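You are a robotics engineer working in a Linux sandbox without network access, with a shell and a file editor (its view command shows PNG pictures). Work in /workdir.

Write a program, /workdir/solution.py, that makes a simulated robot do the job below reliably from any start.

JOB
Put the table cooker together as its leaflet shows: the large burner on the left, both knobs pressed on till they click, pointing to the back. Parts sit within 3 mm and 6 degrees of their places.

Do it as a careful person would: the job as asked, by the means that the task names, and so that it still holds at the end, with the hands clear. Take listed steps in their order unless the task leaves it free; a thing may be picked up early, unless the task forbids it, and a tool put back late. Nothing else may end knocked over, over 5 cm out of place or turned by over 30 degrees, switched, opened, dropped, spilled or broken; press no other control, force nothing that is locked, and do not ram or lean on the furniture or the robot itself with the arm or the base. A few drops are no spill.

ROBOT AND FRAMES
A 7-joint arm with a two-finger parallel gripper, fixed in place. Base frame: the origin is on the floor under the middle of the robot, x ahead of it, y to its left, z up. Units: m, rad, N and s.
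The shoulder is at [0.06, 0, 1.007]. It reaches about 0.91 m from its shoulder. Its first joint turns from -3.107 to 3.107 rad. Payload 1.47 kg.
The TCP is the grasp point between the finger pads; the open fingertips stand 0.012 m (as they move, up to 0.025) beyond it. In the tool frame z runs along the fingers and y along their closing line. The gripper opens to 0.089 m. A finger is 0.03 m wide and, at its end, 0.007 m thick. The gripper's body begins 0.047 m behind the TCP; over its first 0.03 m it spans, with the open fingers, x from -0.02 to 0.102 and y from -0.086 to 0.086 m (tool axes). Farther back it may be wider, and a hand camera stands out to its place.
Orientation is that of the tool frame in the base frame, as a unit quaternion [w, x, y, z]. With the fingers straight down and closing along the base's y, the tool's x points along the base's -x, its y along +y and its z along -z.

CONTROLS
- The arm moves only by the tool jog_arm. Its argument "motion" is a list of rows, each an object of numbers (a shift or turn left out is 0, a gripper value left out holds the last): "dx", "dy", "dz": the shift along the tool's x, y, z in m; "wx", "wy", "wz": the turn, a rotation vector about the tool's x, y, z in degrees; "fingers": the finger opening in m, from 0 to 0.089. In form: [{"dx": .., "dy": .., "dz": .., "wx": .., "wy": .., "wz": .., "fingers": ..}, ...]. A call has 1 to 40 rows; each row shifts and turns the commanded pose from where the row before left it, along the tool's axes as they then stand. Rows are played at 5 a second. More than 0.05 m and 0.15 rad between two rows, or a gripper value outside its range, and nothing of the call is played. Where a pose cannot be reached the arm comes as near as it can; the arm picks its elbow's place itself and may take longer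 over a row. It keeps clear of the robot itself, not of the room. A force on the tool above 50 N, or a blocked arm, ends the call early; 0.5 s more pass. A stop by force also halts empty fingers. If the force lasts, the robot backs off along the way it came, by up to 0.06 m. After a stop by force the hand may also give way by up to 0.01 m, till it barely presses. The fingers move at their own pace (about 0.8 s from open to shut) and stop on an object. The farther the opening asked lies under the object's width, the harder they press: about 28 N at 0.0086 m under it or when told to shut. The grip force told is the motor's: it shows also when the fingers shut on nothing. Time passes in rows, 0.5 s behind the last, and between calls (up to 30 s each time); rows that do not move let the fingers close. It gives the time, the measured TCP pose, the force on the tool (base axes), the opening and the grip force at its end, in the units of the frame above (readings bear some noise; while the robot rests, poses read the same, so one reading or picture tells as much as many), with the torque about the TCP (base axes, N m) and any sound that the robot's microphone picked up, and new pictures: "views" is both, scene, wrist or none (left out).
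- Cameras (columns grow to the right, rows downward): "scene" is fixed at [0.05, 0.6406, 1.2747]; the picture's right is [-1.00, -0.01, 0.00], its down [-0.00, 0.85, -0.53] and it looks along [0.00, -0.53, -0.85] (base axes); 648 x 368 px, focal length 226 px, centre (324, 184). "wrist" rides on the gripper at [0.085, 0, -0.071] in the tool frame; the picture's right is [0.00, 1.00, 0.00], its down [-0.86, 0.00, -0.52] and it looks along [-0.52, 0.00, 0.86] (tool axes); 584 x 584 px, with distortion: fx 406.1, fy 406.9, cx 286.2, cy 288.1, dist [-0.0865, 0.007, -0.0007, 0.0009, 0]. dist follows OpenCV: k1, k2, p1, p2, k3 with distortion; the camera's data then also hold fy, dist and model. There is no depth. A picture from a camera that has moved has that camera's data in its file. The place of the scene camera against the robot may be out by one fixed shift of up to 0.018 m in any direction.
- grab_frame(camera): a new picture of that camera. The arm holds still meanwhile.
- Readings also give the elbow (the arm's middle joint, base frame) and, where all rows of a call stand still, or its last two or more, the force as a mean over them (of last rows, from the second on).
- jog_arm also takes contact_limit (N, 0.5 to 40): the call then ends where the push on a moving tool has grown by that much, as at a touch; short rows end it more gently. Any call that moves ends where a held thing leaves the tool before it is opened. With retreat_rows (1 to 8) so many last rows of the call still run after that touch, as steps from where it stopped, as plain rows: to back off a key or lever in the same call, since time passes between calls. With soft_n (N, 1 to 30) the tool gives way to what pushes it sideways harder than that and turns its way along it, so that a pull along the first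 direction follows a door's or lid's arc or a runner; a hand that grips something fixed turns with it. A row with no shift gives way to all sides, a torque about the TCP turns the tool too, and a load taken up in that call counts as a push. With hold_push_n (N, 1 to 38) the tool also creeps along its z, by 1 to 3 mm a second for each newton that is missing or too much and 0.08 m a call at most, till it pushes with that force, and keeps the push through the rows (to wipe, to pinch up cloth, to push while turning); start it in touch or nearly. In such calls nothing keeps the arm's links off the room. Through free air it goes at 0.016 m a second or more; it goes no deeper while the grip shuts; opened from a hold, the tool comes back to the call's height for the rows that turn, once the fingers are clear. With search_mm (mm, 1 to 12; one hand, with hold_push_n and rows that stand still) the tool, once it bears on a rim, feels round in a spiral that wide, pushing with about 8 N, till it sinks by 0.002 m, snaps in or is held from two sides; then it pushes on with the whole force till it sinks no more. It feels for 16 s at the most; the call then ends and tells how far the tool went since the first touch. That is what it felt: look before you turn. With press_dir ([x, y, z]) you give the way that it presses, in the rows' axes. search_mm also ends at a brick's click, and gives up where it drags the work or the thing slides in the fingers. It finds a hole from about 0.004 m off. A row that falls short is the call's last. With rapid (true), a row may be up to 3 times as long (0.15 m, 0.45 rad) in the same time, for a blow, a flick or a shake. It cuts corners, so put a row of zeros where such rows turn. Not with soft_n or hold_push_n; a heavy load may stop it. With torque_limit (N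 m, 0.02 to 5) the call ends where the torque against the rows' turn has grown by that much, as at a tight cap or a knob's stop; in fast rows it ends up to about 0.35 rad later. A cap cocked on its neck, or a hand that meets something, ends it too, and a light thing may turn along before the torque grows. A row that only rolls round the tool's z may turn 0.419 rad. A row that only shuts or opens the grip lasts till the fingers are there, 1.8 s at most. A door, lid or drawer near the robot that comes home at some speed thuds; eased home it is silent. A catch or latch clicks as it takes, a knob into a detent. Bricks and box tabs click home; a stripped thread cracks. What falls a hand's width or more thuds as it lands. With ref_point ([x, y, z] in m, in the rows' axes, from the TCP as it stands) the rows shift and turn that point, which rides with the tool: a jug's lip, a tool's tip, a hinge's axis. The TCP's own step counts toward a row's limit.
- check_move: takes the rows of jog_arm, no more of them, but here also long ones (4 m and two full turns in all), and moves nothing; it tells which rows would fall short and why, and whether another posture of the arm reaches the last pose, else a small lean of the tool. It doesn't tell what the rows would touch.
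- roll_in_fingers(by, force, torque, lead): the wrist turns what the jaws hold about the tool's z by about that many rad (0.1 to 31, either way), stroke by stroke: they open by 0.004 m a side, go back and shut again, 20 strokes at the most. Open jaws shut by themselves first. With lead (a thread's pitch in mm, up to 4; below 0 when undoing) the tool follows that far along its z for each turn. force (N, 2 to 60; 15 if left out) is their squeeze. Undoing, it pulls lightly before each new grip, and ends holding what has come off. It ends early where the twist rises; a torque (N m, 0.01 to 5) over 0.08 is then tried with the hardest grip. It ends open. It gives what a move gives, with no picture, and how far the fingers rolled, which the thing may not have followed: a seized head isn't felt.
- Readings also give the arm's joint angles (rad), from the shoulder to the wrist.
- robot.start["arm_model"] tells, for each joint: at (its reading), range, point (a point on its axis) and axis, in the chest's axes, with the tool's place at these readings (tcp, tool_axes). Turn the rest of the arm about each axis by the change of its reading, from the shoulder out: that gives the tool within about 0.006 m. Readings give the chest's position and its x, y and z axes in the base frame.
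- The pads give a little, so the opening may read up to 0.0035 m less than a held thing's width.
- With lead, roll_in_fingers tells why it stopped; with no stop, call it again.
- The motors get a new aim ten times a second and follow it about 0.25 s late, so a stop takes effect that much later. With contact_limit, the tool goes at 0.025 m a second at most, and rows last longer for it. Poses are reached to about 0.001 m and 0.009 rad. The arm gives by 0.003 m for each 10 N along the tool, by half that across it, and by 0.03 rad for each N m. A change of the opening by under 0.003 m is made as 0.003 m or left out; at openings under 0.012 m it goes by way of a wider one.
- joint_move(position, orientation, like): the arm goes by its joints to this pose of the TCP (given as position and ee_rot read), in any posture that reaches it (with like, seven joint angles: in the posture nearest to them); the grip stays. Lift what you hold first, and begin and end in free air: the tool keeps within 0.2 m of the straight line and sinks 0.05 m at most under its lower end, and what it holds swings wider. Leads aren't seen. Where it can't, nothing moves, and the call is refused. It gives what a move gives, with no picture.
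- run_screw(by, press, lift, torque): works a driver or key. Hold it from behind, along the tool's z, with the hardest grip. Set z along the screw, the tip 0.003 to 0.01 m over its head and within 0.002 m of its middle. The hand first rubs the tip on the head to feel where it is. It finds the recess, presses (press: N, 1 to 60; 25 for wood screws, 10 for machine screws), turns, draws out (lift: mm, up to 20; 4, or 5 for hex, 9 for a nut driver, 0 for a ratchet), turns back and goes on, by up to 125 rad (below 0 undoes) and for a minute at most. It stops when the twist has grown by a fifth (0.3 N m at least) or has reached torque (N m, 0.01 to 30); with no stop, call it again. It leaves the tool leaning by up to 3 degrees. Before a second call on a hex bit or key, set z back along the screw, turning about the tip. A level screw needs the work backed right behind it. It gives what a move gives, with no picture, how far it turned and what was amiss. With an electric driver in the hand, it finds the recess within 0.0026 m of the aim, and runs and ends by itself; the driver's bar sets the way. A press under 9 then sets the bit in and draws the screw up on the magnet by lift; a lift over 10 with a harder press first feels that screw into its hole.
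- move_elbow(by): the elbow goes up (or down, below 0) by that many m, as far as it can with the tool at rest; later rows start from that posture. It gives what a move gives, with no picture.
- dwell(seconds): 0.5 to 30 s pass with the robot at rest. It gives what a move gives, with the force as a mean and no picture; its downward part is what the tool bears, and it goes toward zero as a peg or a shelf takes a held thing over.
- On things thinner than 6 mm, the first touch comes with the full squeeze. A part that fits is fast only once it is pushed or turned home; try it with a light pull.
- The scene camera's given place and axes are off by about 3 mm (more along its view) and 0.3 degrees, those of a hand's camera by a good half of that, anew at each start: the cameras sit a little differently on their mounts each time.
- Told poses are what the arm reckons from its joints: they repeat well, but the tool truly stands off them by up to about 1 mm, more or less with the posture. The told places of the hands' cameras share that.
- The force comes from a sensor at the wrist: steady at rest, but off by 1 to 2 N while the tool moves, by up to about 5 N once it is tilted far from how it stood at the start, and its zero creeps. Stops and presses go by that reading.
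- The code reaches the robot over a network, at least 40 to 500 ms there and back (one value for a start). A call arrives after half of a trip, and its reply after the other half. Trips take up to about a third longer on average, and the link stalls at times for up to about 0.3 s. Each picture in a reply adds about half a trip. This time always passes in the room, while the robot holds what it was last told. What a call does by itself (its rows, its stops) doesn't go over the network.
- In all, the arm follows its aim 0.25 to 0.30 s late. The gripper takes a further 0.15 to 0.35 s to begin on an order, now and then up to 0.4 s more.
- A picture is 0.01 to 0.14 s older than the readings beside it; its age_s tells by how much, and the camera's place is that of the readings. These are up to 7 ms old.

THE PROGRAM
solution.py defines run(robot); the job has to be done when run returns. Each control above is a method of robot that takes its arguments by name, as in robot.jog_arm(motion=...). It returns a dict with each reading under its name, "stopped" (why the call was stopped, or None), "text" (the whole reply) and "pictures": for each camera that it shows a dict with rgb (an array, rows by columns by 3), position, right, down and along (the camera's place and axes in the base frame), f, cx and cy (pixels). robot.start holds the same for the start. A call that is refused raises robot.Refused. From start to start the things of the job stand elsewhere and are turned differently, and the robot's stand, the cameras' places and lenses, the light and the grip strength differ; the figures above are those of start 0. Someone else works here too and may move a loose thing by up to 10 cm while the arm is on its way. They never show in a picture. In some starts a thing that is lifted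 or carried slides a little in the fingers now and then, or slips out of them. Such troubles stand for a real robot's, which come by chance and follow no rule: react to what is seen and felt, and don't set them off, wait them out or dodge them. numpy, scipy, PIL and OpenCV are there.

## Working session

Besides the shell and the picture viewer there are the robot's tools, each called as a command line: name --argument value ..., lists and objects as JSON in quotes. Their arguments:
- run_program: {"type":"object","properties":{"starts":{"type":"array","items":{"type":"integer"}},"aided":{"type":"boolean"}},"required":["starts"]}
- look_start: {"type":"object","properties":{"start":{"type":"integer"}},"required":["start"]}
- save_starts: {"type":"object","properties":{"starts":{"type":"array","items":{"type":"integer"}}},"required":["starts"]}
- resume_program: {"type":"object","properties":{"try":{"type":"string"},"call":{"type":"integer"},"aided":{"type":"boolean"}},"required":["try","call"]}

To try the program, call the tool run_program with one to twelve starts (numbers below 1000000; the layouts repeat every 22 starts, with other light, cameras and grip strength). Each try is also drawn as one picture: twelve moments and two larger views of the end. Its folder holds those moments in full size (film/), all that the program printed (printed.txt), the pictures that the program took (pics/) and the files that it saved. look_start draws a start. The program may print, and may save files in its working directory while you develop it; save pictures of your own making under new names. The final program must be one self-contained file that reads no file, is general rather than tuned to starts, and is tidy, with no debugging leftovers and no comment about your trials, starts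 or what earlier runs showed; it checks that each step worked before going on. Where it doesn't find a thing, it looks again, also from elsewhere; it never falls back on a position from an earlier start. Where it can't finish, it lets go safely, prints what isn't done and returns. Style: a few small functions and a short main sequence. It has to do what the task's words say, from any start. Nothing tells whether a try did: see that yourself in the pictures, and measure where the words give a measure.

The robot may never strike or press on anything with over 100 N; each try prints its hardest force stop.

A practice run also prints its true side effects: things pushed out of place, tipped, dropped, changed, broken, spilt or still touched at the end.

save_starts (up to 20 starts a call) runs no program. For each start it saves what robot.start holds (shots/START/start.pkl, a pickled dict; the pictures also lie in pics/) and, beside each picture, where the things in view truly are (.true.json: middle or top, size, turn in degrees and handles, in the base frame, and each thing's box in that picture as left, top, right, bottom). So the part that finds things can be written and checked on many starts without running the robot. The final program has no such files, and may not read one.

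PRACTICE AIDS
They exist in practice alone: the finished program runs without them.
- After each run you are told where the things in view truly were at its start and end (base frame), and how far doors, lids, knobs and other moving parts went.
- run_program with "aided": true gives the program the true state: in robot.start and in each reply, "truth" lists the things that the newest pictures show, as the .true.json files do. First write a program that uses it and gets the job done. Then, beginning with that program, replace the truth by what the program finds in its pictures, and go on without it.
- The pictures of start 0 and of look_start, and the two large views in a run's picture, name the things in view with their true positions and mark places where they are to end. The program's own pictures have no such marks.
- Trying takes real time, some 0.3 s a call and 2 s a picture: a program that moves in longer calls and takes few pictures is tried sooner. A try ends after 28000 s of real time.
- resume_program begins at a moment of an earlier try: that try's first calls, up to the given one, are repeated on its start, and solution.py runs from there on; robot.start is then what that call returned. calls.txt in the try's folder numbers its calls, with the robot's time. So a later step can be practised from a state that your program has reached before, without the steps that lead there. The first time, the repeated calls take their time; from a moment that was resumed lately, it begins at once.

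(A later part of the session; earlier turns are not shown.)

View /workdir/v.png

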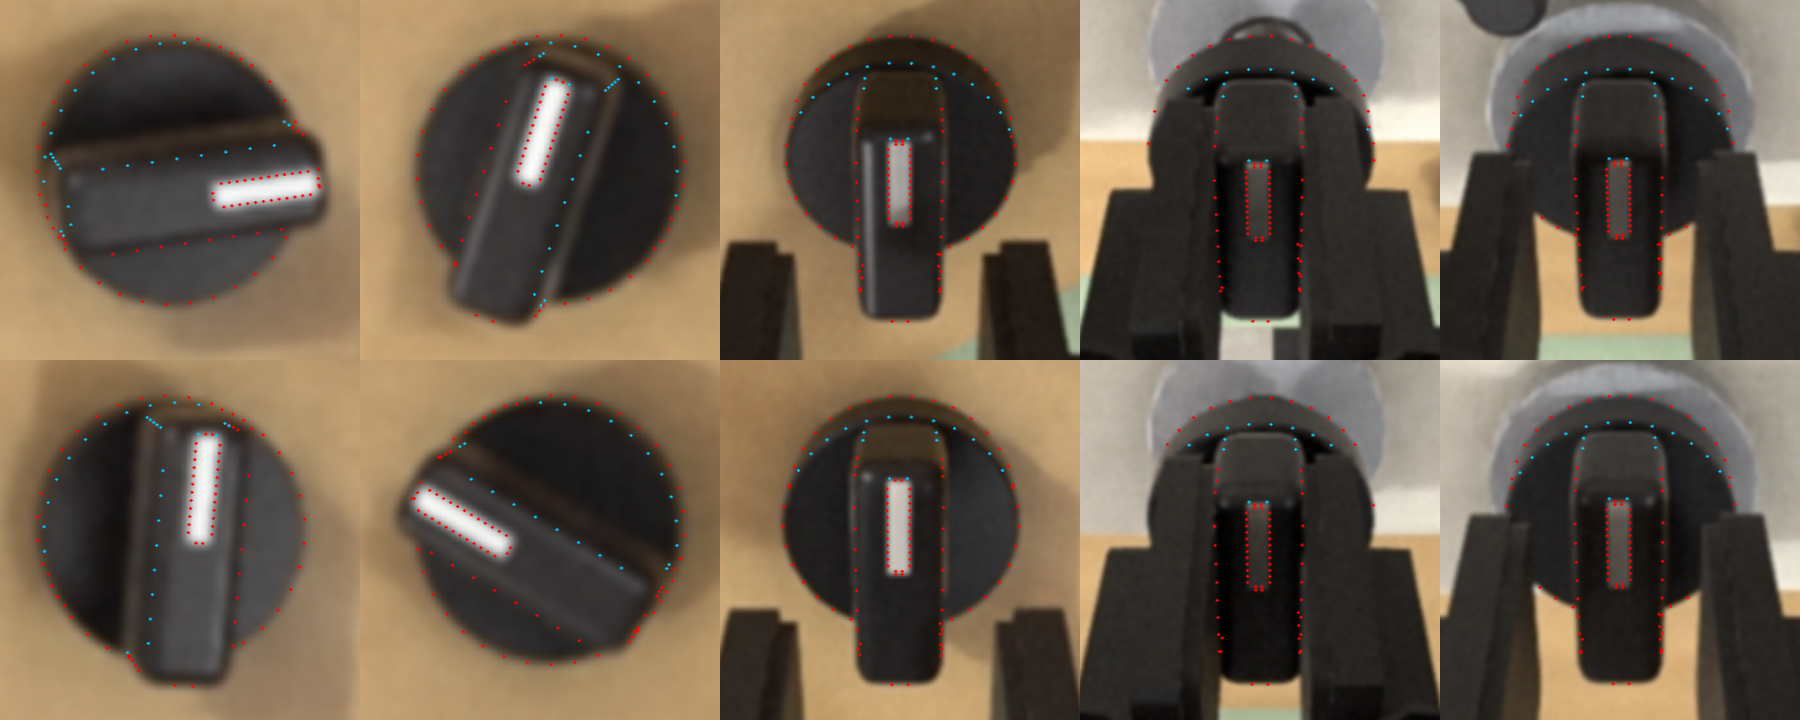

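```bash
cd /workdir && ls && cat build.sh && wc -l src/* dev/* && cat src/a_geometry.py src/b_models.py
```

```text
build.sh
dev
dl.py
mont.py
old
pics
runs
shots
show.py
solution.py
src
start0
t1.py
t10.py
t2.py
t3.py
t4.py
t5.py
t6.py
t7.py
t8.py
t9.py
tab.py
tab.txt
tab2.py
tf.pkl
v.png
#!/bin/sh
# build.sh [main file]
cd /workdir && cat src/[a-y]_*.py ${1:+dev/$1} > solution.py
  145 src/a_geometry.py
  108 src/b_models.py
  118 src/c_arm.py
  164 src/d_vision.py
  138 src/e_parts.py
   92 src/f_plan.py
  243 src/g_job.py
   32 dev/collect.py
   83 dev/trace.py
 1123 total
"""Assemble the table cooker in the order of its leaflet.

Everything is found with the wrist camera: colour suggests where a part may be, and the
outline of the part's model is then fitted to the edges in the pictures.
Poses are 4x4 matrices in the base frame unless said otherwise.
"""
from dataclasses import dataclass

import cv2
import numpy as np
from numpy.linalg import inv, norm
from scipy.spatial.transform import Rotation

MM = 0.001
DEG = np.pi / 180
X, Y, Z = np.eye(3)


# ---------------------------------------------------------------- geometry

def unit(v):
    return v / (norm(v, axis=-1, keepdims=True) + 1e-12)


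def shift(offset):
    T = np.eye(4)
    T[:3, 3] = offset
    return T


def turn(vector):
    T = np.eye(4)
    T[:3, :3] = Rotation.from_rotvec(vector).as_matrix()
    return T


def twist(six):
    return shift(six[:3]) @ turn(six[3:])


def untwist(T):
    return np.r_[T[:3, 3], Rotation.from_matrix(T[:3, :3]).as_rotvec()]


def apply(T, points):
    return np.asarray(points) @ T[:3, :3].T + T[:3, 3]


def tilt(T):
    return np.arccos(np.clip(T[2, 2], -1, 1))


class Solid:
    """A union of rings (r0, r1, z0, z1, fillet[, x, y]) and boxes (x0, x1, y0, y1, z0, z1, fillet), in mm.

    Its shade is -1 if it is darker than what lies round it and 1 if it is lighter; a mark is a solid on its top.
    """

    def __init__(self, rings=(), boxes=(), shade=0, mark=None, step=3 * MM):
        self.shade, self.mark = shade, mark
        self.rings = np.array([(*ring, 0, 0)[:7] for ring in rings], float).reshape(-1, 7) * MM
        self.boxes = np.array(boxes, float).reshape(-1, 7) * MM
        edges = np.vstack([self._ring_edges(ring, step) for ring in self.rings]
                          + [self._box_edges(box, step) for box in self.boxes])
        self.spine, self.tangent, self.outward, self.fillet = np.split(edges, [3, 6, 9], axis=1)
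        self.skin = self.spine + self.fillet * self.outward
        self.centre = (self.skin.min(0) + self.skin.max(0)) / 2

    @staticmethod
    def _ring_edges(ring, step):
        r0, r1, z0, z1, fillet, x, y = ring
        corners = {}
        for r, side in [(r0 + fillet, -1), (r1 - fillet, 1)][int(r0 == 0):]:
            for z, end in (z0 + fillet, -1), (z1 - fillet, 1):
                corners[round(r, 6), round(z, 6)] = side, end
        rows = []
        for (r, z), (side, end) in corners.items():
            for a in np.linspace(0, 2 * np.pi, int(np.clip(2 * np.pi * r / step, 20, 72)), endpoint=False):
                c, s = np.cos(a), np.sin(a)
                rows.append((x + r * c, y + r * s, z, -s, c, 0, *unit(np.array([side * c, side * s, end])), fillet))
        return rows

    @staticmethod
    def _box_edges(box, step):
        ends = np.round([box[0:6:2] + box[6], box[1:6:2] - box[6]], 6).T
        rows = []
        for k, axis in enumerate(np.eye(3)):
            along = np.linspace(*ends[k], int(np.ptp(ends[k]) / step) + 2)[1:-1]
            grid = np.meshgrid(*[along if j == k else np.unique(ends[j]) for j in range(3)])
            for p in np.stack(grid, -1).reshape(-1, 3):
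                rows.append((*p, *axis, *unit(np.sign(p - ends.mean(1)) * (1 - axis)), box[6]))
        return np.reshape(rows, (-1, 10))

    def distance(self, p):
        """Signed distance of points from the surface."""
        x, y, z = np.moveaxis(p, -1, 0)
        best = box_distance(self.boxes, p)
        for r0, r1, z0, z1, fillet, cx, cy in self.rings:
            r = np.hypot(x - cx, y - cy)
            a = (np.maximum(r - r1, r0 - r) if r0 else r - r1) + fillet
            b = np.maximum(z - z1, z0 - z) + fillet
            gap = np.hypot(np.maximum(a, 0), np.maximum(b, 0)) + np.minimum(np.maximum(a, b), 0)
            best = np.minimum(best, gap - fillet)
        return best

    def _clear(self, points, rays, *stages):
        """Which of the rays miss the solid at all the given distances (mm) from their points."""
        clear = np.ones(len(points), bool)
        for steps in stages:
            probes = points[clear, None] + rays[clear, None] * (np.array(steps) * MM)[:, None]
            clear[clear] = self.distance(probes).min(1) > 0
        return clear

    def outline(self, eye):
        """The silhouettes and creases seen from eye, as rows of point, tangent, worth and shade."""
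        rays = unit(eye - self.spine)
        across = unit(np.cross(self.tangent, rays))
        ahead = [1, 4, 6, 9, 12, 15], range(18, 70, 4)
        creases, rows, ones = np.ones(len(rays), bool), [], np.ones(len(rays))
        for side in (1, -1):
            free = self._clear(self.spine + side * (self.fillet + 0.3 * MM) * across, rays, [-2, 0, 2, -5], *ahead)
            rows.append(np.c_[self.spine + side * self.fillet * across, side * self.tangent, ones, self.shade * ones][free])
            creases &= ~free
        creases[creases] = self._clear((self.skin + 0.3 * MM * self.outward)[creases], rays[creases], [0, 2], *ahead)
        rows.append(np.c_[self.skin, self.tangent, 0.4 * ones, 0 * ones][creases])
        if self.mark and unit(eye - self.mark.centre)[2] > 0.3:
            rows.append(self.mark.outline(eye))
        return np.vstack(rows)


def box_distance(boxes, p):
    best = np.full(p.shape[:-1], np.inf)
    for box in boxes:
        a, b, c = (np.maximum(p[..., k] - box[2 * k + 1], box[2 * k] - p[..., k]) + box[6] for k in range(3))
        outside = np.sqrt(np.maximum(a, 0) ** 2 + np.maximum(b, 0) ** 2 + np.maximum(c, 0) ** 2)
        best = np.minimum(best, outside + np.minimum(np.maximum(a, np.maximum(b, c)), 0) - box[6])
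    return best


def boxes_hide(boxes, eye, points):
    """Which points lie behind one of the boxes, seen from eye."""
    rays = (points - eye + 1e-9).T
    a, b = (boxes[:, 0:6:2] - eye)[..., None] / rays, (boxes[:, 1:6:2] - eye)[..., None] / rays
    enter, leave = np.minimum(a, b).max(1), np.maximum(a, b).min(1)
    return ((enter < leave) & (enter < 1) & (enter > 0)).any(0)


# ---------------------------------------------------------------- the cooker, its parts and the gripper

# The cooker's frame lies on its top, midway between the burners; x is to the right, y to the back.
BURNERS = np.array([[-97, 0, 0], [97, 0, 0]]) * MM
SPINDLES = np.array([[-40, -99, 0], [40, -99, 0]]) * MM
SOCKETS = np.array([burner + np.array([x, y, 0]) * 48.08 * MM for burner in BURNERS for x in (-1, 1) for y in (-1, 1)])
SOCKET_SHAPES = Solid([(0, 9, 0, 6.4, 0.8, x, y) for x, y, _ in SOCKETS / MM], shade=-1)
FITTINGS = Solid([(0, 9, 0, 6.4, 0.8, x, y) for x, y, _ in SOCKETS / MM]
                 + [(13.5, 21, 0, 15, 0.5, x, y) for x, y, _ in BURNERS / MM]
                 + [(0, r, 0, top, 0.5, x, y) for x, y, _ in SPINDLES / MM for r, top in ((7, 7.5), (3, 16))])
FURNITURE = np.array([[-190, 190, -128, 86, -100, 0, 0],  # the cooker's case
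                      [-450, 450, -239, 96, -100, -66, 0],  # the board
                      [-900, 900, -500, 500, -200, -78, 0],  # the table
                      [-900, 900, 185, 500, -100, 200, 0]]) * MM  # where the leaflets stand
USUAL_TOP_HEIGHT = 0.82

SHOULDER = np.array([0.06, 0.0, 1.007])
CAMERA = np.array([0.085, 0.0, -0.071])
FULL_OPENING = 0.089
PLAY = 0.010  # how much wider than a part the fingers are opened


def fingertip(opening):
    """How far the fingertips stand beyond the TCP: the fingers swing on links of 55 mm."""
    return np.sqrt(0.055 ** 2 - (opening / 2 - 0.009) ** 2) - 0.030


def gripper_boxes(opening):
    """The fingers, their links, the palm and the camera, in the tool frame."""
    gap, tip = opening / 2 / MM, fingertip(opening) / MM
    boxes = [(-15, 15, *sorted((side * gap, side * (gap + 8))), tip - 42, tip, 0) for side in (-1, 1)]
    boxes += [(-17, 17, *sorted((side * gap, side * (gap + 26))), -50, tip - 40, 0) for side in (-1, 1)]
    boxes += [(-23, 23, -gap - 45, gap + 45, -80, -45, 0), (-44, 44, -68, 68, -200, -75, 0),
              (20, 105, -28, 28, -110, -45, 0)]
    return np.array(boxes) * MM


def hold(point, width, pitch=0, slide=0, depth=0, cant=0, spin=0, cost=0.0):
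    """A way to hold a part (mm, degrees): the tool's pose in the part's frame, the width held and a cost.

    The point lies between the pads, that deep from their tips and slid that far from their middle.
    """
    axes = turn(Z * spin * DEG) @ turn(X * cant * DEG) @ turn(-Y * pitch * DEG) @ turn(X * np.pi)
    tool = shift(np.array(point) * MM) @ axes @ shift([slide * MM, 0, depth * MM - fingertip(width * MM)])
    return tool, width * MM, cost + (pitch / 30) ** 2


def upright_holds(width, bottom, slide=8, spins=(0,)):
    """Holds from above in which the fingers' lowest corners stay just over the height bottom."""
    return [hold((0, 0, bottom + 1.3), width, pitch, slide * np.sign(pitch),
                 -(15 - slide) * np.tan(abs(pitch) * DEG), spin=spin)
            for pitch in (0, 7, 14, 21, 28, -7, -14, -21) for spin in spins]


@dataclass(eq=False)
class Part:
    name: str
    solid: Solid
    colour: str
    face: tuple  # inner radius, outer radius and height (mm) of the round face that shows from above
    holds: list
    seats: list  # where its origin belongs, in the cooker's frame
    entry: float  # how far above its seat it begins to engage
    symmetry: int = 0  # in how many turns about its axis it looks the same; 0 if it is round
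    rests: tuple = ()  # the tilts at which it can lie on its side


def burner_base(size, radius, burner):
    solid = Solid([(0, 12.5, 0, 13, 0.5), (0, radius, 13, 24.2, 0.5), (0, 11.1, 22, 40.6, 1)],
                  mark=Solid([(0, 7.9, 40.6, 41, 0.2)], shade=-1))
    sideways = [hold((0, 0, 19), 2 * radius, pitch, depth=8, cost=2 - (pitch / 30) ** 2 + abs(pitch) / 90)
                for pitch in range(-170, 181, 10)]
    rests = np.arctan2(13, radius - 12.5), np.arctan2(15.5, 11 - radius)
    return Part(f"{size} burner base", solid, "steel", (9, radius, 24), upright_holds(22, 25.5, 4) + sideways,
                [burner + MM * Z], 14 * MM, rests=rests)


def flame_ring(size, radius, burner):
    return Part(f"{size} flame ring", Solid([(12.3, radius, 0, 9.8, 0.3)]), "brass", (12, radius, 10),
                upright_holds(2 * radius, 0.3), [burner + 25 * MM * Z], 17 * MM)


def burner_cap(size, radius, burner):
    return Part(f"{size} burner cap", Solid([(0, radius, 0, 7.5, 0.8)], shade=-1), "black", (0, radius, 8),
                upright_holds(2 * radius, 0), [burner + 35 * MM * Z], 7 * MM)


DISH = Part("drip dish", Solid([(21.8, 44, 0, 2.7, 0.3), (47, 50.6, 11.2, 13.2, 0.8)]), "steel", (22, 50, 10),
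            [hold((0, -side * 45.4, 6.3), 6, cant=side * 18) for side in (-1, 1)], list(BURNERS), 15 * MM)
SUPPORT = Part("pan support",
               Solid([(64.6, 70.2, 21.8, 27.4, 2.8)]
                     + [(0, 3.5, 0, 57, 0.5, 68 * x, 68 * y) for x, y in ((1, 0), (0, 1), (-1, 0), (0, -1))],
                     [(*ends, -2.5, 2.5, 46.6, 57.8, 0.5) for ends in ((33, 69), (-69, -33))]
                     + [(-2.5, 2.5, *ends, 46.6, 57.8, 0.5) for ends in ((33, 69), (-69, -33))], shade=-1),
               "black", (65, 70, 25),
               [hold((side * (48 - abs(pitch) / 5), 0, 52), 5, pitch, depth=9)
                for pitch in range(-24, 57, 8) for side in (-1, 1)], list(BURNERS), 7 * MM, symmetry=4)
BEZEL = Part("knob bezel", Solid([(8, 20.8, 0, 7.5, 0.3)]), "steel", (8, 21, 8), upright_holds(41.6, 0),
             list(SPINDLES), 16 * MM)
KNOB = Part("gas knob",
            Solid([(0, 16.9, 0, 8.5, 0.8)], [(-5.3, 5.3, -16.5, 16.5, 5, 25.7, 1.6)], shade=-1,
                  mark=Solid(boxes=[(-1.5, 1.5, 2.7, 15.9, 25.7, 26.1, 0.2)], shade=1, step=MM)),
            "black", (0, 17, 9), upright_holds(11, 9, 0, spins=(90, -90)), list(SPINDLES + 8 * MM * Z), 9 * MM, symmetry=1)
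LEAFLET_ORDER = [DISH, burner_base("large", 28.6, BURNERS[0]), burner_base("small", 21.6, BURNERS[1]),
                 flame_ring("large", 28.7, BURNERS[0]), flame_ring("small", 21.8, BURNERS[1]),
                 burner_cap("large", 29, BURNERS[0]), burner_cap("small", 22, BURNERS[1]), SUPPORT, BEZEL, KNOB]
```

```bash
cd /workdir && cat src/c_arm.py src/d_vision.py
```

```text
# ---------------------------------------------------------------- the arm

def azimuth(point):
    return np.arctan2(point[1], point[0] - SHOULDER[0])


def tool_axes(point, lean=0.0, roll=0.0):
    """The fingers down, leaning away from the robot; without roll the camera is on the far side."""
    return turn(Z * azimuth(point)) @ turn(-Y * lean) @ turn(X * np.pi) @ turn(Z * roll)


def posture(T):
    """A tool pose as (azimuth, radius, height, lean about x, lean about y, roll)."""
    local = inv(tool_axes(T[:3, 3])) @ T
    swing = unit(np.cross(Z, local[:3, 2])) * tilt(local)
    roll = untwist(turn(-swing) @ local)[5]
    return np.array([azimuth(T[:3, 3]), norm((T[:3, 3] - SHOULDER)[:2]), T[2, 3], *swing[:2], roll])


def from_posture(six):
    angle, radius, height, swing_x, swing_y, roll = six
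    point = np.array([SHOULDER[0] + radius * np.cos(angle), radius * np.sin(angle), height])
    return shift(point) @ tool_axes(point) @ turn([swing_x, swing_y, 0]) @ turn(Z * roll)


def spare_reach(T):
    """How much farther the wrist could stretch from the shoulder with the tool at T."""
    wrist = T[:3, 3] - 0.247 * T[:3, 2] - SHOULDER
    along = wrist @ T[:3, 2]
    return 0.648 - np.hypot(norm(wrist - along * T[:3, 2]) - 0.076, along)


def viewpoint(target, distance, roll=0.0, lean=20 * DEG, angle=24 * DEG):
    """A tool pose within reach from which the camera sees the target at that angle from the fingers' line."""
    sight = CAMERA + distance * np.array([-np.sin(angle), 0, np.cos(angle)])
    for lean in np.arange(lean, 70 * DEG, 3 * DEG):
        T = shift(target) @ tool_axes(target, lean, roll) @ shift(-sight)
        if spare_reach(T) > 0.03:
            break
    return T


class Arm:
    """The robot's controls in terms of poses."""

    def __init__(self, robot):
        self.robot = robot
        self.reading = robot.start
        self.mount = np.eye(4)  # the camera's true pose in the frame that it is told to have

    @property
    def pose(self):
        w, x, y, z = self.reading["ee_rot"]
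        return shift(self.reading["position"]) @ turn(Rotation.from_quat([x, y, z, w]).as_rotvec())

    @property
    def opening(self):
        return self.reading["finger_gap"]

    def jog(self, rows, **options):
        """Play the rows; False if they were stopped."""
        for first in range(0, len(rows), 40):
            self.reading = self.robot.jog_arm(motion=rows[first:first + 40], **options)
            if self.reading["stopped"]:
                return False
        return True

    def follow(self, poses, fingers=None, **options):
        rows = []
        for before, after in zip([self.pose, *poses], poses):
            step = untwist(inv(before) @ after) / [1, 1, 1, DEG, DEG, DEG]
            rows.append(dict(zip(("dx", "dy", "dz", "wx", "wy", "wz"), map(float, step))))
        if fingers is not None:
            rows[0]["fingers"] = float(fingers)
        return self.jog(rows + [{}], **options)

    def line(self, goal, step=0.02, **options):
        """Move straight to the goal."""
        start = self.pose
        way = untwist(inv(start) @ goal)
        count = int(max(norm(way[:3]) / step, norm(way[3:]) / 0.1)) + 1
        return self.follow([start @ twist(way * k / count) for k in range(1, count + 1)], **options)

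    def settle(self, goal, **options):
        """Work off the small errors that the joints leave."""
        for _ in range(5):
            miss = untwist(inv(self.pose) @ goal)
            if norm(miss[:3]) < 0.35 * MM and norm(miss[3:]) < 0.4 * DEG:
                break
            if not self.line(goal, **options):
                return False
        return norm(self.pose[:3, 3] - goal[:3, 3]) < 1.5 * MM

    def grip(self, opening):
        self.jog([{"fingers": float(np.clip(opening, 0, FULL_OPENING))}])

    def sweep(self, goals, step=0.035, **options):
        """Move through the goals on arcs round the robot, never rolling the wrist through its stop."""
        poses, start = [], posture(self.pose)
        for goal in goals:
            way = posture(goal) - start
            length = norm(way[:3] * [max(start[1], start[1] + way[1]), 1, 1])
            count = int(max(length / step, (abs(way[0]) + norm(way[3:5]) + abs(way[5])) / 0.13)) + 1
            poses += [from_posture(start + way * k / count) for k in range(1, count + 1)]
            start = start + way
        return self.follow(poses, **options)

    def unfold(self, goal):
        """Go to the goal with the elbow up and the wrist in the middle of its range."""
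        x, y, z, w = Rotation.from_matrix(goal[:3, :3]).as_quat()
        self.reading = self.robot.joint_move(position=goal[:3, 3].tolist(), orientation=[w, x, y, z],
                                             like=[float(azimuth(goal[:3, 3])), 0, 0, 1.8, 0, 1.4, 0])

    def picture(self):
        self.jog([{}], views="wrist")
        return View(self.reading["pictures"]["wrist"], self.mount, self.pose, self.opening)


# ---------------------------------------------------------------- pictures and model fitting

class View:
    """One picture of the wrist camera."""

    def __init__(self, picture, mount, tool, opening):
        axes = Rotation.from_matrix(np.column_stack([picture[k] for k in ("right", "down", "along")]))
        self.told = shift(picture["position"]) @ turn(axes.as_rotvec())
        self.pose = self.told @ mount
        self.tool = tool
        self.lens = np.array([[picture["f"], 0, picture["cx"]], [0, picture["fy"], picture["cy"]], [0, 0, 1]])
        self.dist = np.array(picture["dist"], float)
        self.rgb = cv2.GaussianBlur(np.asarray(picture["rgb"], np.float32), (0, 0), 0.8)
        self.screens = [(tool, gripper_boxes(opening)[:6])]  # (pose, boxes) of what may hide things

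    @property
    def eye(self):
        return self.pose[:3, 3]

    def project(self, points):
        q = (points - self.eye) @ self.pose[:3, :3]
        x, y = np.moveaxis(np.clip(q[..., :2] / np.maximum(q[..., 2:], 1e-4), -1.3, 1.3), -1, 0)
        k1, k2, p1, p2, k3 = self.dist
        r = x * x + y * y
        f = 1 + r * (k1 + r * (k2 + r * k3))
        u, v = x * f + 2 * p1 * x * y + p2 * (r + 2 * x * x), y * f + p1 * (r + 2 * y * y) + 2 * p2 * x * y
        return np.stack([u, v], -1) * self.lens.diagonal()[:2] + self.lens[:2, 2]

    def on_level(self, pixels, height):
        """Where the pixels' rays meet a level plane."""
        xy = cv2.undistortPoints(np.reshape(pixels, (-1, 1, 2)).astype(float), self.lens, self.dist)[:, 0]
        rays = np.c_[xy, np.ones(len(xy))] @ self.pose[:3, :3].T
        return self.eye + rays * (height - self.eye[2]) / rays[:, 2:]

    def sample(self, pixels):
        u, v = np.moveaxis(np.atleast_2d(pixels.T).T.astype(np.float32), -1, 0)
        return cv2.remap(self.rgb, u, v, cv2.INTER_LINEAR, borderMode=cv2.BORDER_REPLICATE)

    def shows(self, points):
        pixels = self.project(points)
        seen = ((pixels > 4) & (pixels < np.array(self.rgb.shape[1::-1]) - 5)).all(-1)
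        seen = np.array(seen)
        for frame, boxes in self.screens:
            local = inv(frame)
            seen[seen] = ~boxes_hide(boxes, apply(local, self.eye), apply(local, points[seen]))
        return seen


def find_edges(view, points, tangents, shades, reach):
    """Search across each outline point for an edge.

    Gives the way to the edge in pixels, how that changes as the point moves, and the edge's clearness (0 to 1).
    """
    pixels = view.project(points)
    along = unit(view.project(points + MM * tangents) - pixels)
    across = along[:, ::-1] * [1, -1]
    normals = unit(np.cross(tangents, points - view.eye))
    gain = ((view.project(points + MM * normals) - pixels) * across).sum(1, keepdims=True) / MM
    steps = np.arange(-np.ceil(reach) - 2, np.ceil(reach) + 2.1, 0.5)
    lines = pixels[:, None] + steps[:, None] * across[:, None]
    colour = sum(view.sample(lines + k * along[:, None]) for k in (-1.2, 0, 1.2)) / 3
    change = (colour[:, 4:] - colour[:, :-4]) / 2
    slope = norm(change, axis=-1) * (change.sum(-1) * gain * shades[:, None] >= 0)
    before, here, after, steps = slope[:, :-2], slope[:, 1:-1], slope[:, 2:], steps[3:-3]
    merit = (here >= after) * (here > before) * here * np.exp(-0.5 * (steps / reach) ** 2)
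    best = np.arange(len(points)), merit.argmax(1)
    a, b, c = before[best], here[best], after[best]
    way = steps[best[1]] + 0.25 * np.clip((a - c) / np.minimum(a - 2 * b + c, -1e-6), -1, 1)
    return way, gain * normals, (merit[best] > 0) * b * b / (b * b + 36)


def match_outline(view, solid, T, reach):
    """Match the solid's outline at T with the picture: points, gradients, ways, weights and the share that fits."""
    outline = solid.outline(apply(inv(T), view.eye))
    outline = outline[view.shows(apply(T, outline[:, :3]))]
    if len(outline) < 12:
        return np.zeros((0, 3)), np.zeros((0, 3)), np.zeros(0), np.zeros(0), 0.0
    points, tangents, worth = apply(T, outline[:, :3]), outline[:, 3:6] @ T[:3, :3].T, outline[:, 6]
    way, gradient, clearness = find_edges(view, points, tangents, outline[:, 7], reach)
    weight = worth ** (reach / 2) * clearness / (1 + (2 * way / reach) ** 2) * min(1.0, 80 / worth.sum())
    return points, gradient, way, weight, np.average(clearness * np.exp(-0.5 * way ** 2), weights=worth)


def jacobian(frame, points, gradient):
    """How the pixels move with a twist of the points in the given frame."""
    gradient = gradient @ frame[:3, :3]
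    return np.c_[gradient, np.cross(apply(inv(frame), points), gradient)]


def fit(solid, guess, views, spread, reaches=(10, 7, 5, 3, 3, 2, 2)):
    """The pose near the guess at which the outline fits best, and how well (0 to 1).

    The spread tells how sure the guess is, in mm and degrees along the solid's axes.
    """
    prior = np.diag((np.array(spread) * [MM, MM, MM, DEG, DEG, DEG]) ** -2.0)
    middle = shift(solid.centre)
    T = guess
    for reach in reaches:
        matrix, vector = prior.copy(), -prior @ untwist(inv(guess @ middle) @ T @ middle)
        shares = []
        for view in views:
            points, gradient, way, weight, share = match_outline(view, solid, T, reach)
            J = jacobian(T @ middle, points, gradient)
            matrix += J.T @ (J * weight[:, None])
            vector += J.T @ (weight * way)
            shares.append(share)
        T = T @ middle @ twist(np.linalg.solve(matrix, vector)) @ inv(middle)
    return T, float(np.mean(shares))


# ---------------------------------------------------------------- finding the cooker

def dark_spots(view):
    """Pixels of small, round, dark things on a bright ground."""
    grey = view.rgb.mean(2)
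    ground = cv2.morphologyEx(grey, cv2.MORPH_CLOSE, np.ones((35, 35), np.uint8))
    contours, _ = cv2.findContours((grey < 0.55 * ground).astype(np.uint8), cv2.RETR_LIST, cv2.CHAIN_APPROX_NONE)
    circles = [(cv2.minEnclosingCircle(c), cv2.contourArea(cv2.convexHull(c))) for c in contours]
    return np.array([centre for (centre, r), area in circles if 5 < r < 16 and area > 0.55 * np.pi * r * r])


def spot_cooker(view):
    """The cooker's rough pose from the pattern of its eight rubber sockets, or None."""
    spots = dark_spots(view)
    if len(spots) < len(SOCKETS):
        return None
    spots = view.on_level(spots, USUAL_TOP_HEIGHT) @ [1, 1j, 0]
    pattern = SOCKETS @ [1, 1j, 0]
    best, least = None, 3 * MM
    for first in spots:
        for last in spots:
            factor = (last - first) / (pattern[-1] - pattern[0])
            middle = (first + last) / 2
            facing_robot = (1j * factor * np.conj(middle)).real > 0
            if 0.8 < abs(factor) < 1.25 and facing_robot:
                miss = np.abs((middle + factor * pattern)[:, None] - spots).min(1).mean()
                if miss < least:
                    best, least = (middle, factor), miss
    if best is None:
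        return None
    middle, factor = best
    centre = view.eye + (np.array([middle.real, middle.imag, USUAL_TOP_HEIGHT]) - view.eye) / abs(factor)
    return shift(centre - 3 * MM * Z) @ turn(Z * np.angle(factor))


def calibrate(cooker, views, height_spread):
    """Fit the cooker's pose and the camera's mount to the sockets in all views."""
    prior = np.diag((np.array([20, 20, height_spread, 0.02, 0.02, 10, 2, 2, 3, 0.3, 0.3, 0.3])
                     * np.tile([MM, MM, MM, DEG, DEG, DEG], 2)) ** -2.0)
    mount = np.eye(4)
    for reach in (12, 12, 10, 8, 6, 4, 3, 2, 2):
        matrix, vector, shares = prior.copy(), -prior @ np.r_[np.zeros(6), untwist(mount)], []
        for view in views:
            view.pose = view.told @ mount
            points, gradient, way, weight, share = match_outline(view, SOCKET_SHAPES, cooker, reach)
            J = np.c_[jacobian(cooker, points, gradient), -jacobian(view.pose, points, gradient)]
            matrix += J.T @ (J * weight[:, None])
            vector += J.T @ (weight * way)
            shares.append(share)
        step = np.linalg.solve(matrix, vector)
        cooker, mount = cooker @ twist(step[:6]), mount @ twist(step[6:])
    return cooker, mount, min(shares)
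```

```bash
cd /workdir && cat src/e_parts.py src/f_plan.py
```

```text
# ---------------------------------------------------------------- finding the parts

FLAT, LOOSE = (6, 6, 0.1, 0.05, 0.05, 20), (6, 6, 6, 15, 15, 20)


@dataclass(eq=False)
class Thing:
    part: Part
    pose: np.ndarray
    score: float = 1.0

    @property
    def centre(self):
        return apply(self.pose, self.part.solid.centre)

    @property
    def points(self):
        return apply(self.pose, self.part.solid.skin)


def ground(x, y):
    """The height of the case, the board or the table, in the cooker's frame."""
    return np.select([(x > box[0]) & (x < box[1]) & (y > box[2]) & (y < box[3]) for box in FURNITURE[:2]],
                     FURNITURE[:2, 5], FURNITURE[2, 5])


def colours(rgb, wood):
    """Which samples may be brass, black or steel, judged against the board's wood."""
    r, g, b = np.moveaxis(np.log(rgb / wood + 0.02), -1, 0)
    brass = b - g < -0.2
    steel = (b - g > 0.1) & (g - r - 0.6 * (b - g) < 0.115) & (g > -0.95)
    return {"brass": brass, "black": (g < -0.6) & ~brass, "steel": steel, "bright": g > 0.12}


def likely_places(view, parts, cooker, wood):
    """Where the picture shows a round patch of a part's size and colour, as things lying flat."""
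    x, y = np.meshgrid(np.arange(-600, 600, 2) * MM, np.arange(-310, 190, 2) * MM)
    grid = apply(cooker, np.dstack([x, y, ground(x, y) + 12 * MM]))
    seen = view.shows(grid)
    masks = colours(view.sample(view.project(grid)), wood)
    masks["steel"] &= ~(masks["bright"] & (ground(x, y) == 0))
    radii = 2 * np.hypot(*np.mgrid[-45:46, -45:46])
    height = view.eye[2] - grid[..., 2].min()
    for part in parts:
        inner, outer = np.array(part.face[:2]) * height / (height - (part.face[2] - 12) * MM)
        face = (radii >= inner) & (radii <= outer)
        around = (radii > outer + 3) & (radii < outer + 8)
        match = cv2.filter2D(np.float32(masks[part.colour] & seen), -1, face / face.sum() - around / around.sum())
        match = cv2.GaussianBlur(match, (0, 0), 0.7)
        for i, j in np.argwhere((match > 0.2) & (match == cv2.dilate(match, np.ones((21, 21))))):
            point = view.on_level(view.project(grid[i, j]), grid[i, j, 2] + (part.face[2] - 12) * MM)[0]
            yield Thing(part, shift(point - part.face[2] * MM * Z), match[i, j])


def distinct(things, apart=15 * MM):
    """The things, best first, without those that lie at the place of a better one."""
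    kept = []
    for thing in sorted(things, key=lambda thing: -thing.score):
        if all(norm((thing.centre - other.centre)[:2]) > apart for other in kept):
            kept.append(thing)
    return kept


def flat_poses(lead):
    part = lead.part
    spins = np.arange(0, 360 / part.symmetry, 45 / part.symmetry ** 0.5) if part.symmetry else [0]
    return [lead.pose @ turn(Z * spin * DEG) for spin in spins]


def leaning_poses(lead):
    part = lead.part
    leans = [(0, 0)] + [(min(25, 500 / part.face[1]) * DEG, way) for way in range(0, 360, 60)]
    leans += [(rest, way) for rest in part.rests for way in range(0, 360, 30)]
    middle = shift(part.solid.centre)
    return [pose @ middle @ turn(lean * np.array([np.cos(way * DEG), np.sin(way * DEG), 0])) @ inv(middle)
            for pose in flat_poses(lead) for lean, way in leans]


def best_fit(part, guesses, spread, views, cooker, wood):
    """Fit the part from the best of the guesses; score it by its edges, its colour and how it meets the ground."""
    if len(guesses) > 3:
        rough = sorted((fit(part.solid, guess, views, spread, (14, 8, 4)) for guess in guesses), key=lambda r: -r[1])
        guesses = [pose for pose, _ in rough[:3]]
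    things = []
    for guess in guesses:
        pose, share = fit(part.solid, guess, views, spread)
        inside = apply(pose, part.solid.skin - 2.5 * MM * part.solid.outward)
        hits = [colours(view.sample(view.project(inside)), wood)[part.colour][:, 0] & view.shows(inside)
                for view in views]
        gap = box_distance(FURNITURE, apply(inv(cooker) @ pose, part.solid.skin)).min()
        resting = np.interp(gap / MM, [-9, -4, 3, 8], [0.3, 1, 1, 0.85])
        if abs(gap) < 4 * MM:
            sight = unit(sum(view.eye - pose[:3, 3] for view in views))
            pose = shift(-gap * sight / sight[2]) @ pose
        things.append(Thing(part, pose, share * min(1.0, 0.55 + np.mean(hits, axis=1).max()) * resting))
    return max(things, key=lambda thing: thing.score)


def recognise(lead, views, cooker, wood):
    """The best of all the ways in which the part may lie near the lead."""
    flat = best_fit(lead.part, flat_poses(lead), FLAT, views, cooker, wood)
    leaning = best_fit(lead.part, leaning_poses(lead), LOOSE, views, cooker, wood)
    return leaning if leaning.score > flat.score + 0.05 else flat


def leads_in(views, parts, cooker, wood):
    """Places worth a close look, the likeliest first."""
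    fixed = apply(cooker, np.vstack([BURNERS, SPINDLES]))
    places = [place for view in views for place in likely_places(view, parts, cooker, wood)
              if norm((fixed - place.centre)[:, :2], axis=1).min() > 20 * MM]
    places = [place for part in parts for place in distinct(p for p in places if p.part is part)[:8]]
    fits = [best_fit(place.part, flat_poses(place), FLAT, [view for view in views if view.shows(place.centre)] or views,
                     cooker, wood) for place in places]
    sure = distinct(thing for thing in fits if thing.score > 0.6)
    return sure + [place for place in places if all(norm(place.centre - thing.centre) > 25 * MM for thing in sure)]


def wood_colour(views, cooker):
    x, y = np.meshgrid(np.r_[-440:-250:10, 250:440:10] * MM, np.arange(-220, 80, 10) * MM)
    board = apply(cooker, np.dstack([x, y, ground(x, y)]))
    return np.median(np.vstack([view.sample(view.project(board))[view.shows(board)] for view in views]), axis=0)


def clutter_in(views, point, cooker, wood, but):
    """Points over the board near a place at which all the views show something else than wood or table."""
    centre = apply(inv(cooker), point)
    x, y, height = np.meshgrid(centre[0] + np.arange(-130, 131, 4) * MM, centre[1] + np.arange(-130, 131, 4) * MM,
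                               np.arange(6, 55, 12) * MM)
    points = apply(cooker, np.stack([x, y, ground(x, y) + height], -1)[(ground(x, y) < 0) & (y > -0.26)])
    points = points[views[0].shows(points)]
    for view in views:
        masks = colours(view.sample(view.project(points)), wood)
        points = points[(masks["brass"] | masks["black"] | masks["steel"])[:, 0] | ~view.shows(points)]
        hull = cv2.convexHull(np.float32(view.project(but.points)))
        points = points[[cv2.pointPolygonTest(hull, pixel, True) < -6 for pixel in view.project(points).tolist()]]
    return points


# ---------------------------------------------------------------- choosing how to hold a part

BACK_OFF = shift(-0.035 * Z)
EDGES = Solid(boxes=FURNITURE[:2] / MM, step=4 * MM).skin


@dataclass
class Move:
    """How a part gets from one pose to another, with the tool at hold in the part's frame."""
    start: np.ndarray
    goal: np.ndarray
    hold: np.ndarray
    width: float


def corners(boxes):
    return np.array([(x, y, z) for box in boxes for x in box[0:2] for y in box[2:4] for z in box[4:6]])


def spun(pose, part):
    """The poses that look the same as this one."""
    count = part.symmetry or 24
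    return [pose @ turn(Z * 2 * np.pi * k / count) for k in range(count)]


def raised(tool, points, height):
    """The tool, lifted until the points that ride with it are at that height or above."""
    return shift(Z * max(0.0, height - apply(tool, points)[:, 2].min())) @ tool


def strain(tool, lift):
    """How awkward a pose is for the arm, there and lifted; infinite if out of its range."""
    spare = min(spare_reach(tool), spare_reach(shift(Z * lift) @ tool))
    _, _, _, swing_x, swing_y, roll = posture(tool)
    if not 0.012 < spare < 0.45 or abs(roll) > 150 * DEG or np.hypot(swing_x, swing_y) > 55 * DEG:
        return np.inf
    return (max(0.0, 0.045 - spare) / 0.03) ** 2 + (roll / 1.9) ** 2 + (swing_x ** 2 + swing_y ** 2) / 0.8 ** 2


def crowding(tool, width, cooker, known, clutter):
    """How near the gripper comes to its surroundings; infinite if it would touch what is known to be there."""
    boxes = np.vstack([gripper_boxes(width)[:2], gripper_boxes(width + PLAY)])
    room = min(box_distance(FURNITURE, apply(inv(cooker) @ at, corners(boxes))).min() for at in (tool, tool @ BACK_OFF))
    if room < 0.9 * MM or box_distance(boxes, apply(inv(tool), known)).min(initial=1) < 0.9 * MM:
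        return np.inf
    return 0.05 * np.clip(1 - box_distance(boxes, apply(inv(tool), clutter)) / (5 * MM), 0, 1).sum()


def easiest(poses, hold, width, cooker, known, clutter, height):
    """Of the part's poses, each with a cost, the one that suits this hold best: (cost, pose)."""
    known = known[norm(known - poses[0][1][:3, 3], axis=1) < 0.22]
    options = [(cost + strain(pose @ hold, max(height - pose[2, 3], 0)), pose) for cost, pose in poses]
    best = np.inf, None
    for cost, pose in sorted(options, key=lambda option: option[0]):
        if cost >= best[0]:
            break
        cost += crowding(pose @ hold, width, cooker, known, clutter)
        if cost < best[0]:
            best = cost, pose
    return best


def plan(thing, goals, cooker, known, clutter, height, luck):
    """The easiest move of a thing to one of the goals, or None; luck varies the choice after a failure."""
    starts = [(luck(), pose) for pose in spun(thing.pose, thing.part)]
    best, least = None, np.inf
    for hold, width, cost in sorted(thing.part.holds, key=lambda entry: entry[2]):
        if cost >= least:
            break
        taking, start = easiest(starts, hold, width, cooker, known, clutter, height)
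        if cost + taking < least:
            leaving, goal = easiest(goals, hold, width, cooker, known, clutter, height)
            total = cost + taking + leaving + luck()
            if total < least:
                best, least = Move(start, goal, hold, width), total
    return best


def resting_poses(part, spot):
    """The ways to set a part down at a spot, each with a cost: best upright, else leaning toward the robot."""
    poses = []
    for rank, lean in enumerate((0.0, *part.rests)):
        for way in np.arange(-180, 180, 15) * DEG:
            for spin in (0, np.pi) if lean else (0,):
                pose = turn(Z * (azimuth(spot) - np.pi / 2 + way)) @ turn(X * lean) @ turn(Z * (np.pi / 2 + spin) * (lean > 0))
                points = apply(pose, part.solid.skin)
                pose = shift(spot - np.r_[points[:, :2].mean(0), points[:, 2].min()]) @ pose
                awkward = abs(way) if lean or part.symmetry == 1 else 0.0
                poses.append((10 * rank + 2 * awkward, pose))
    return poses
```

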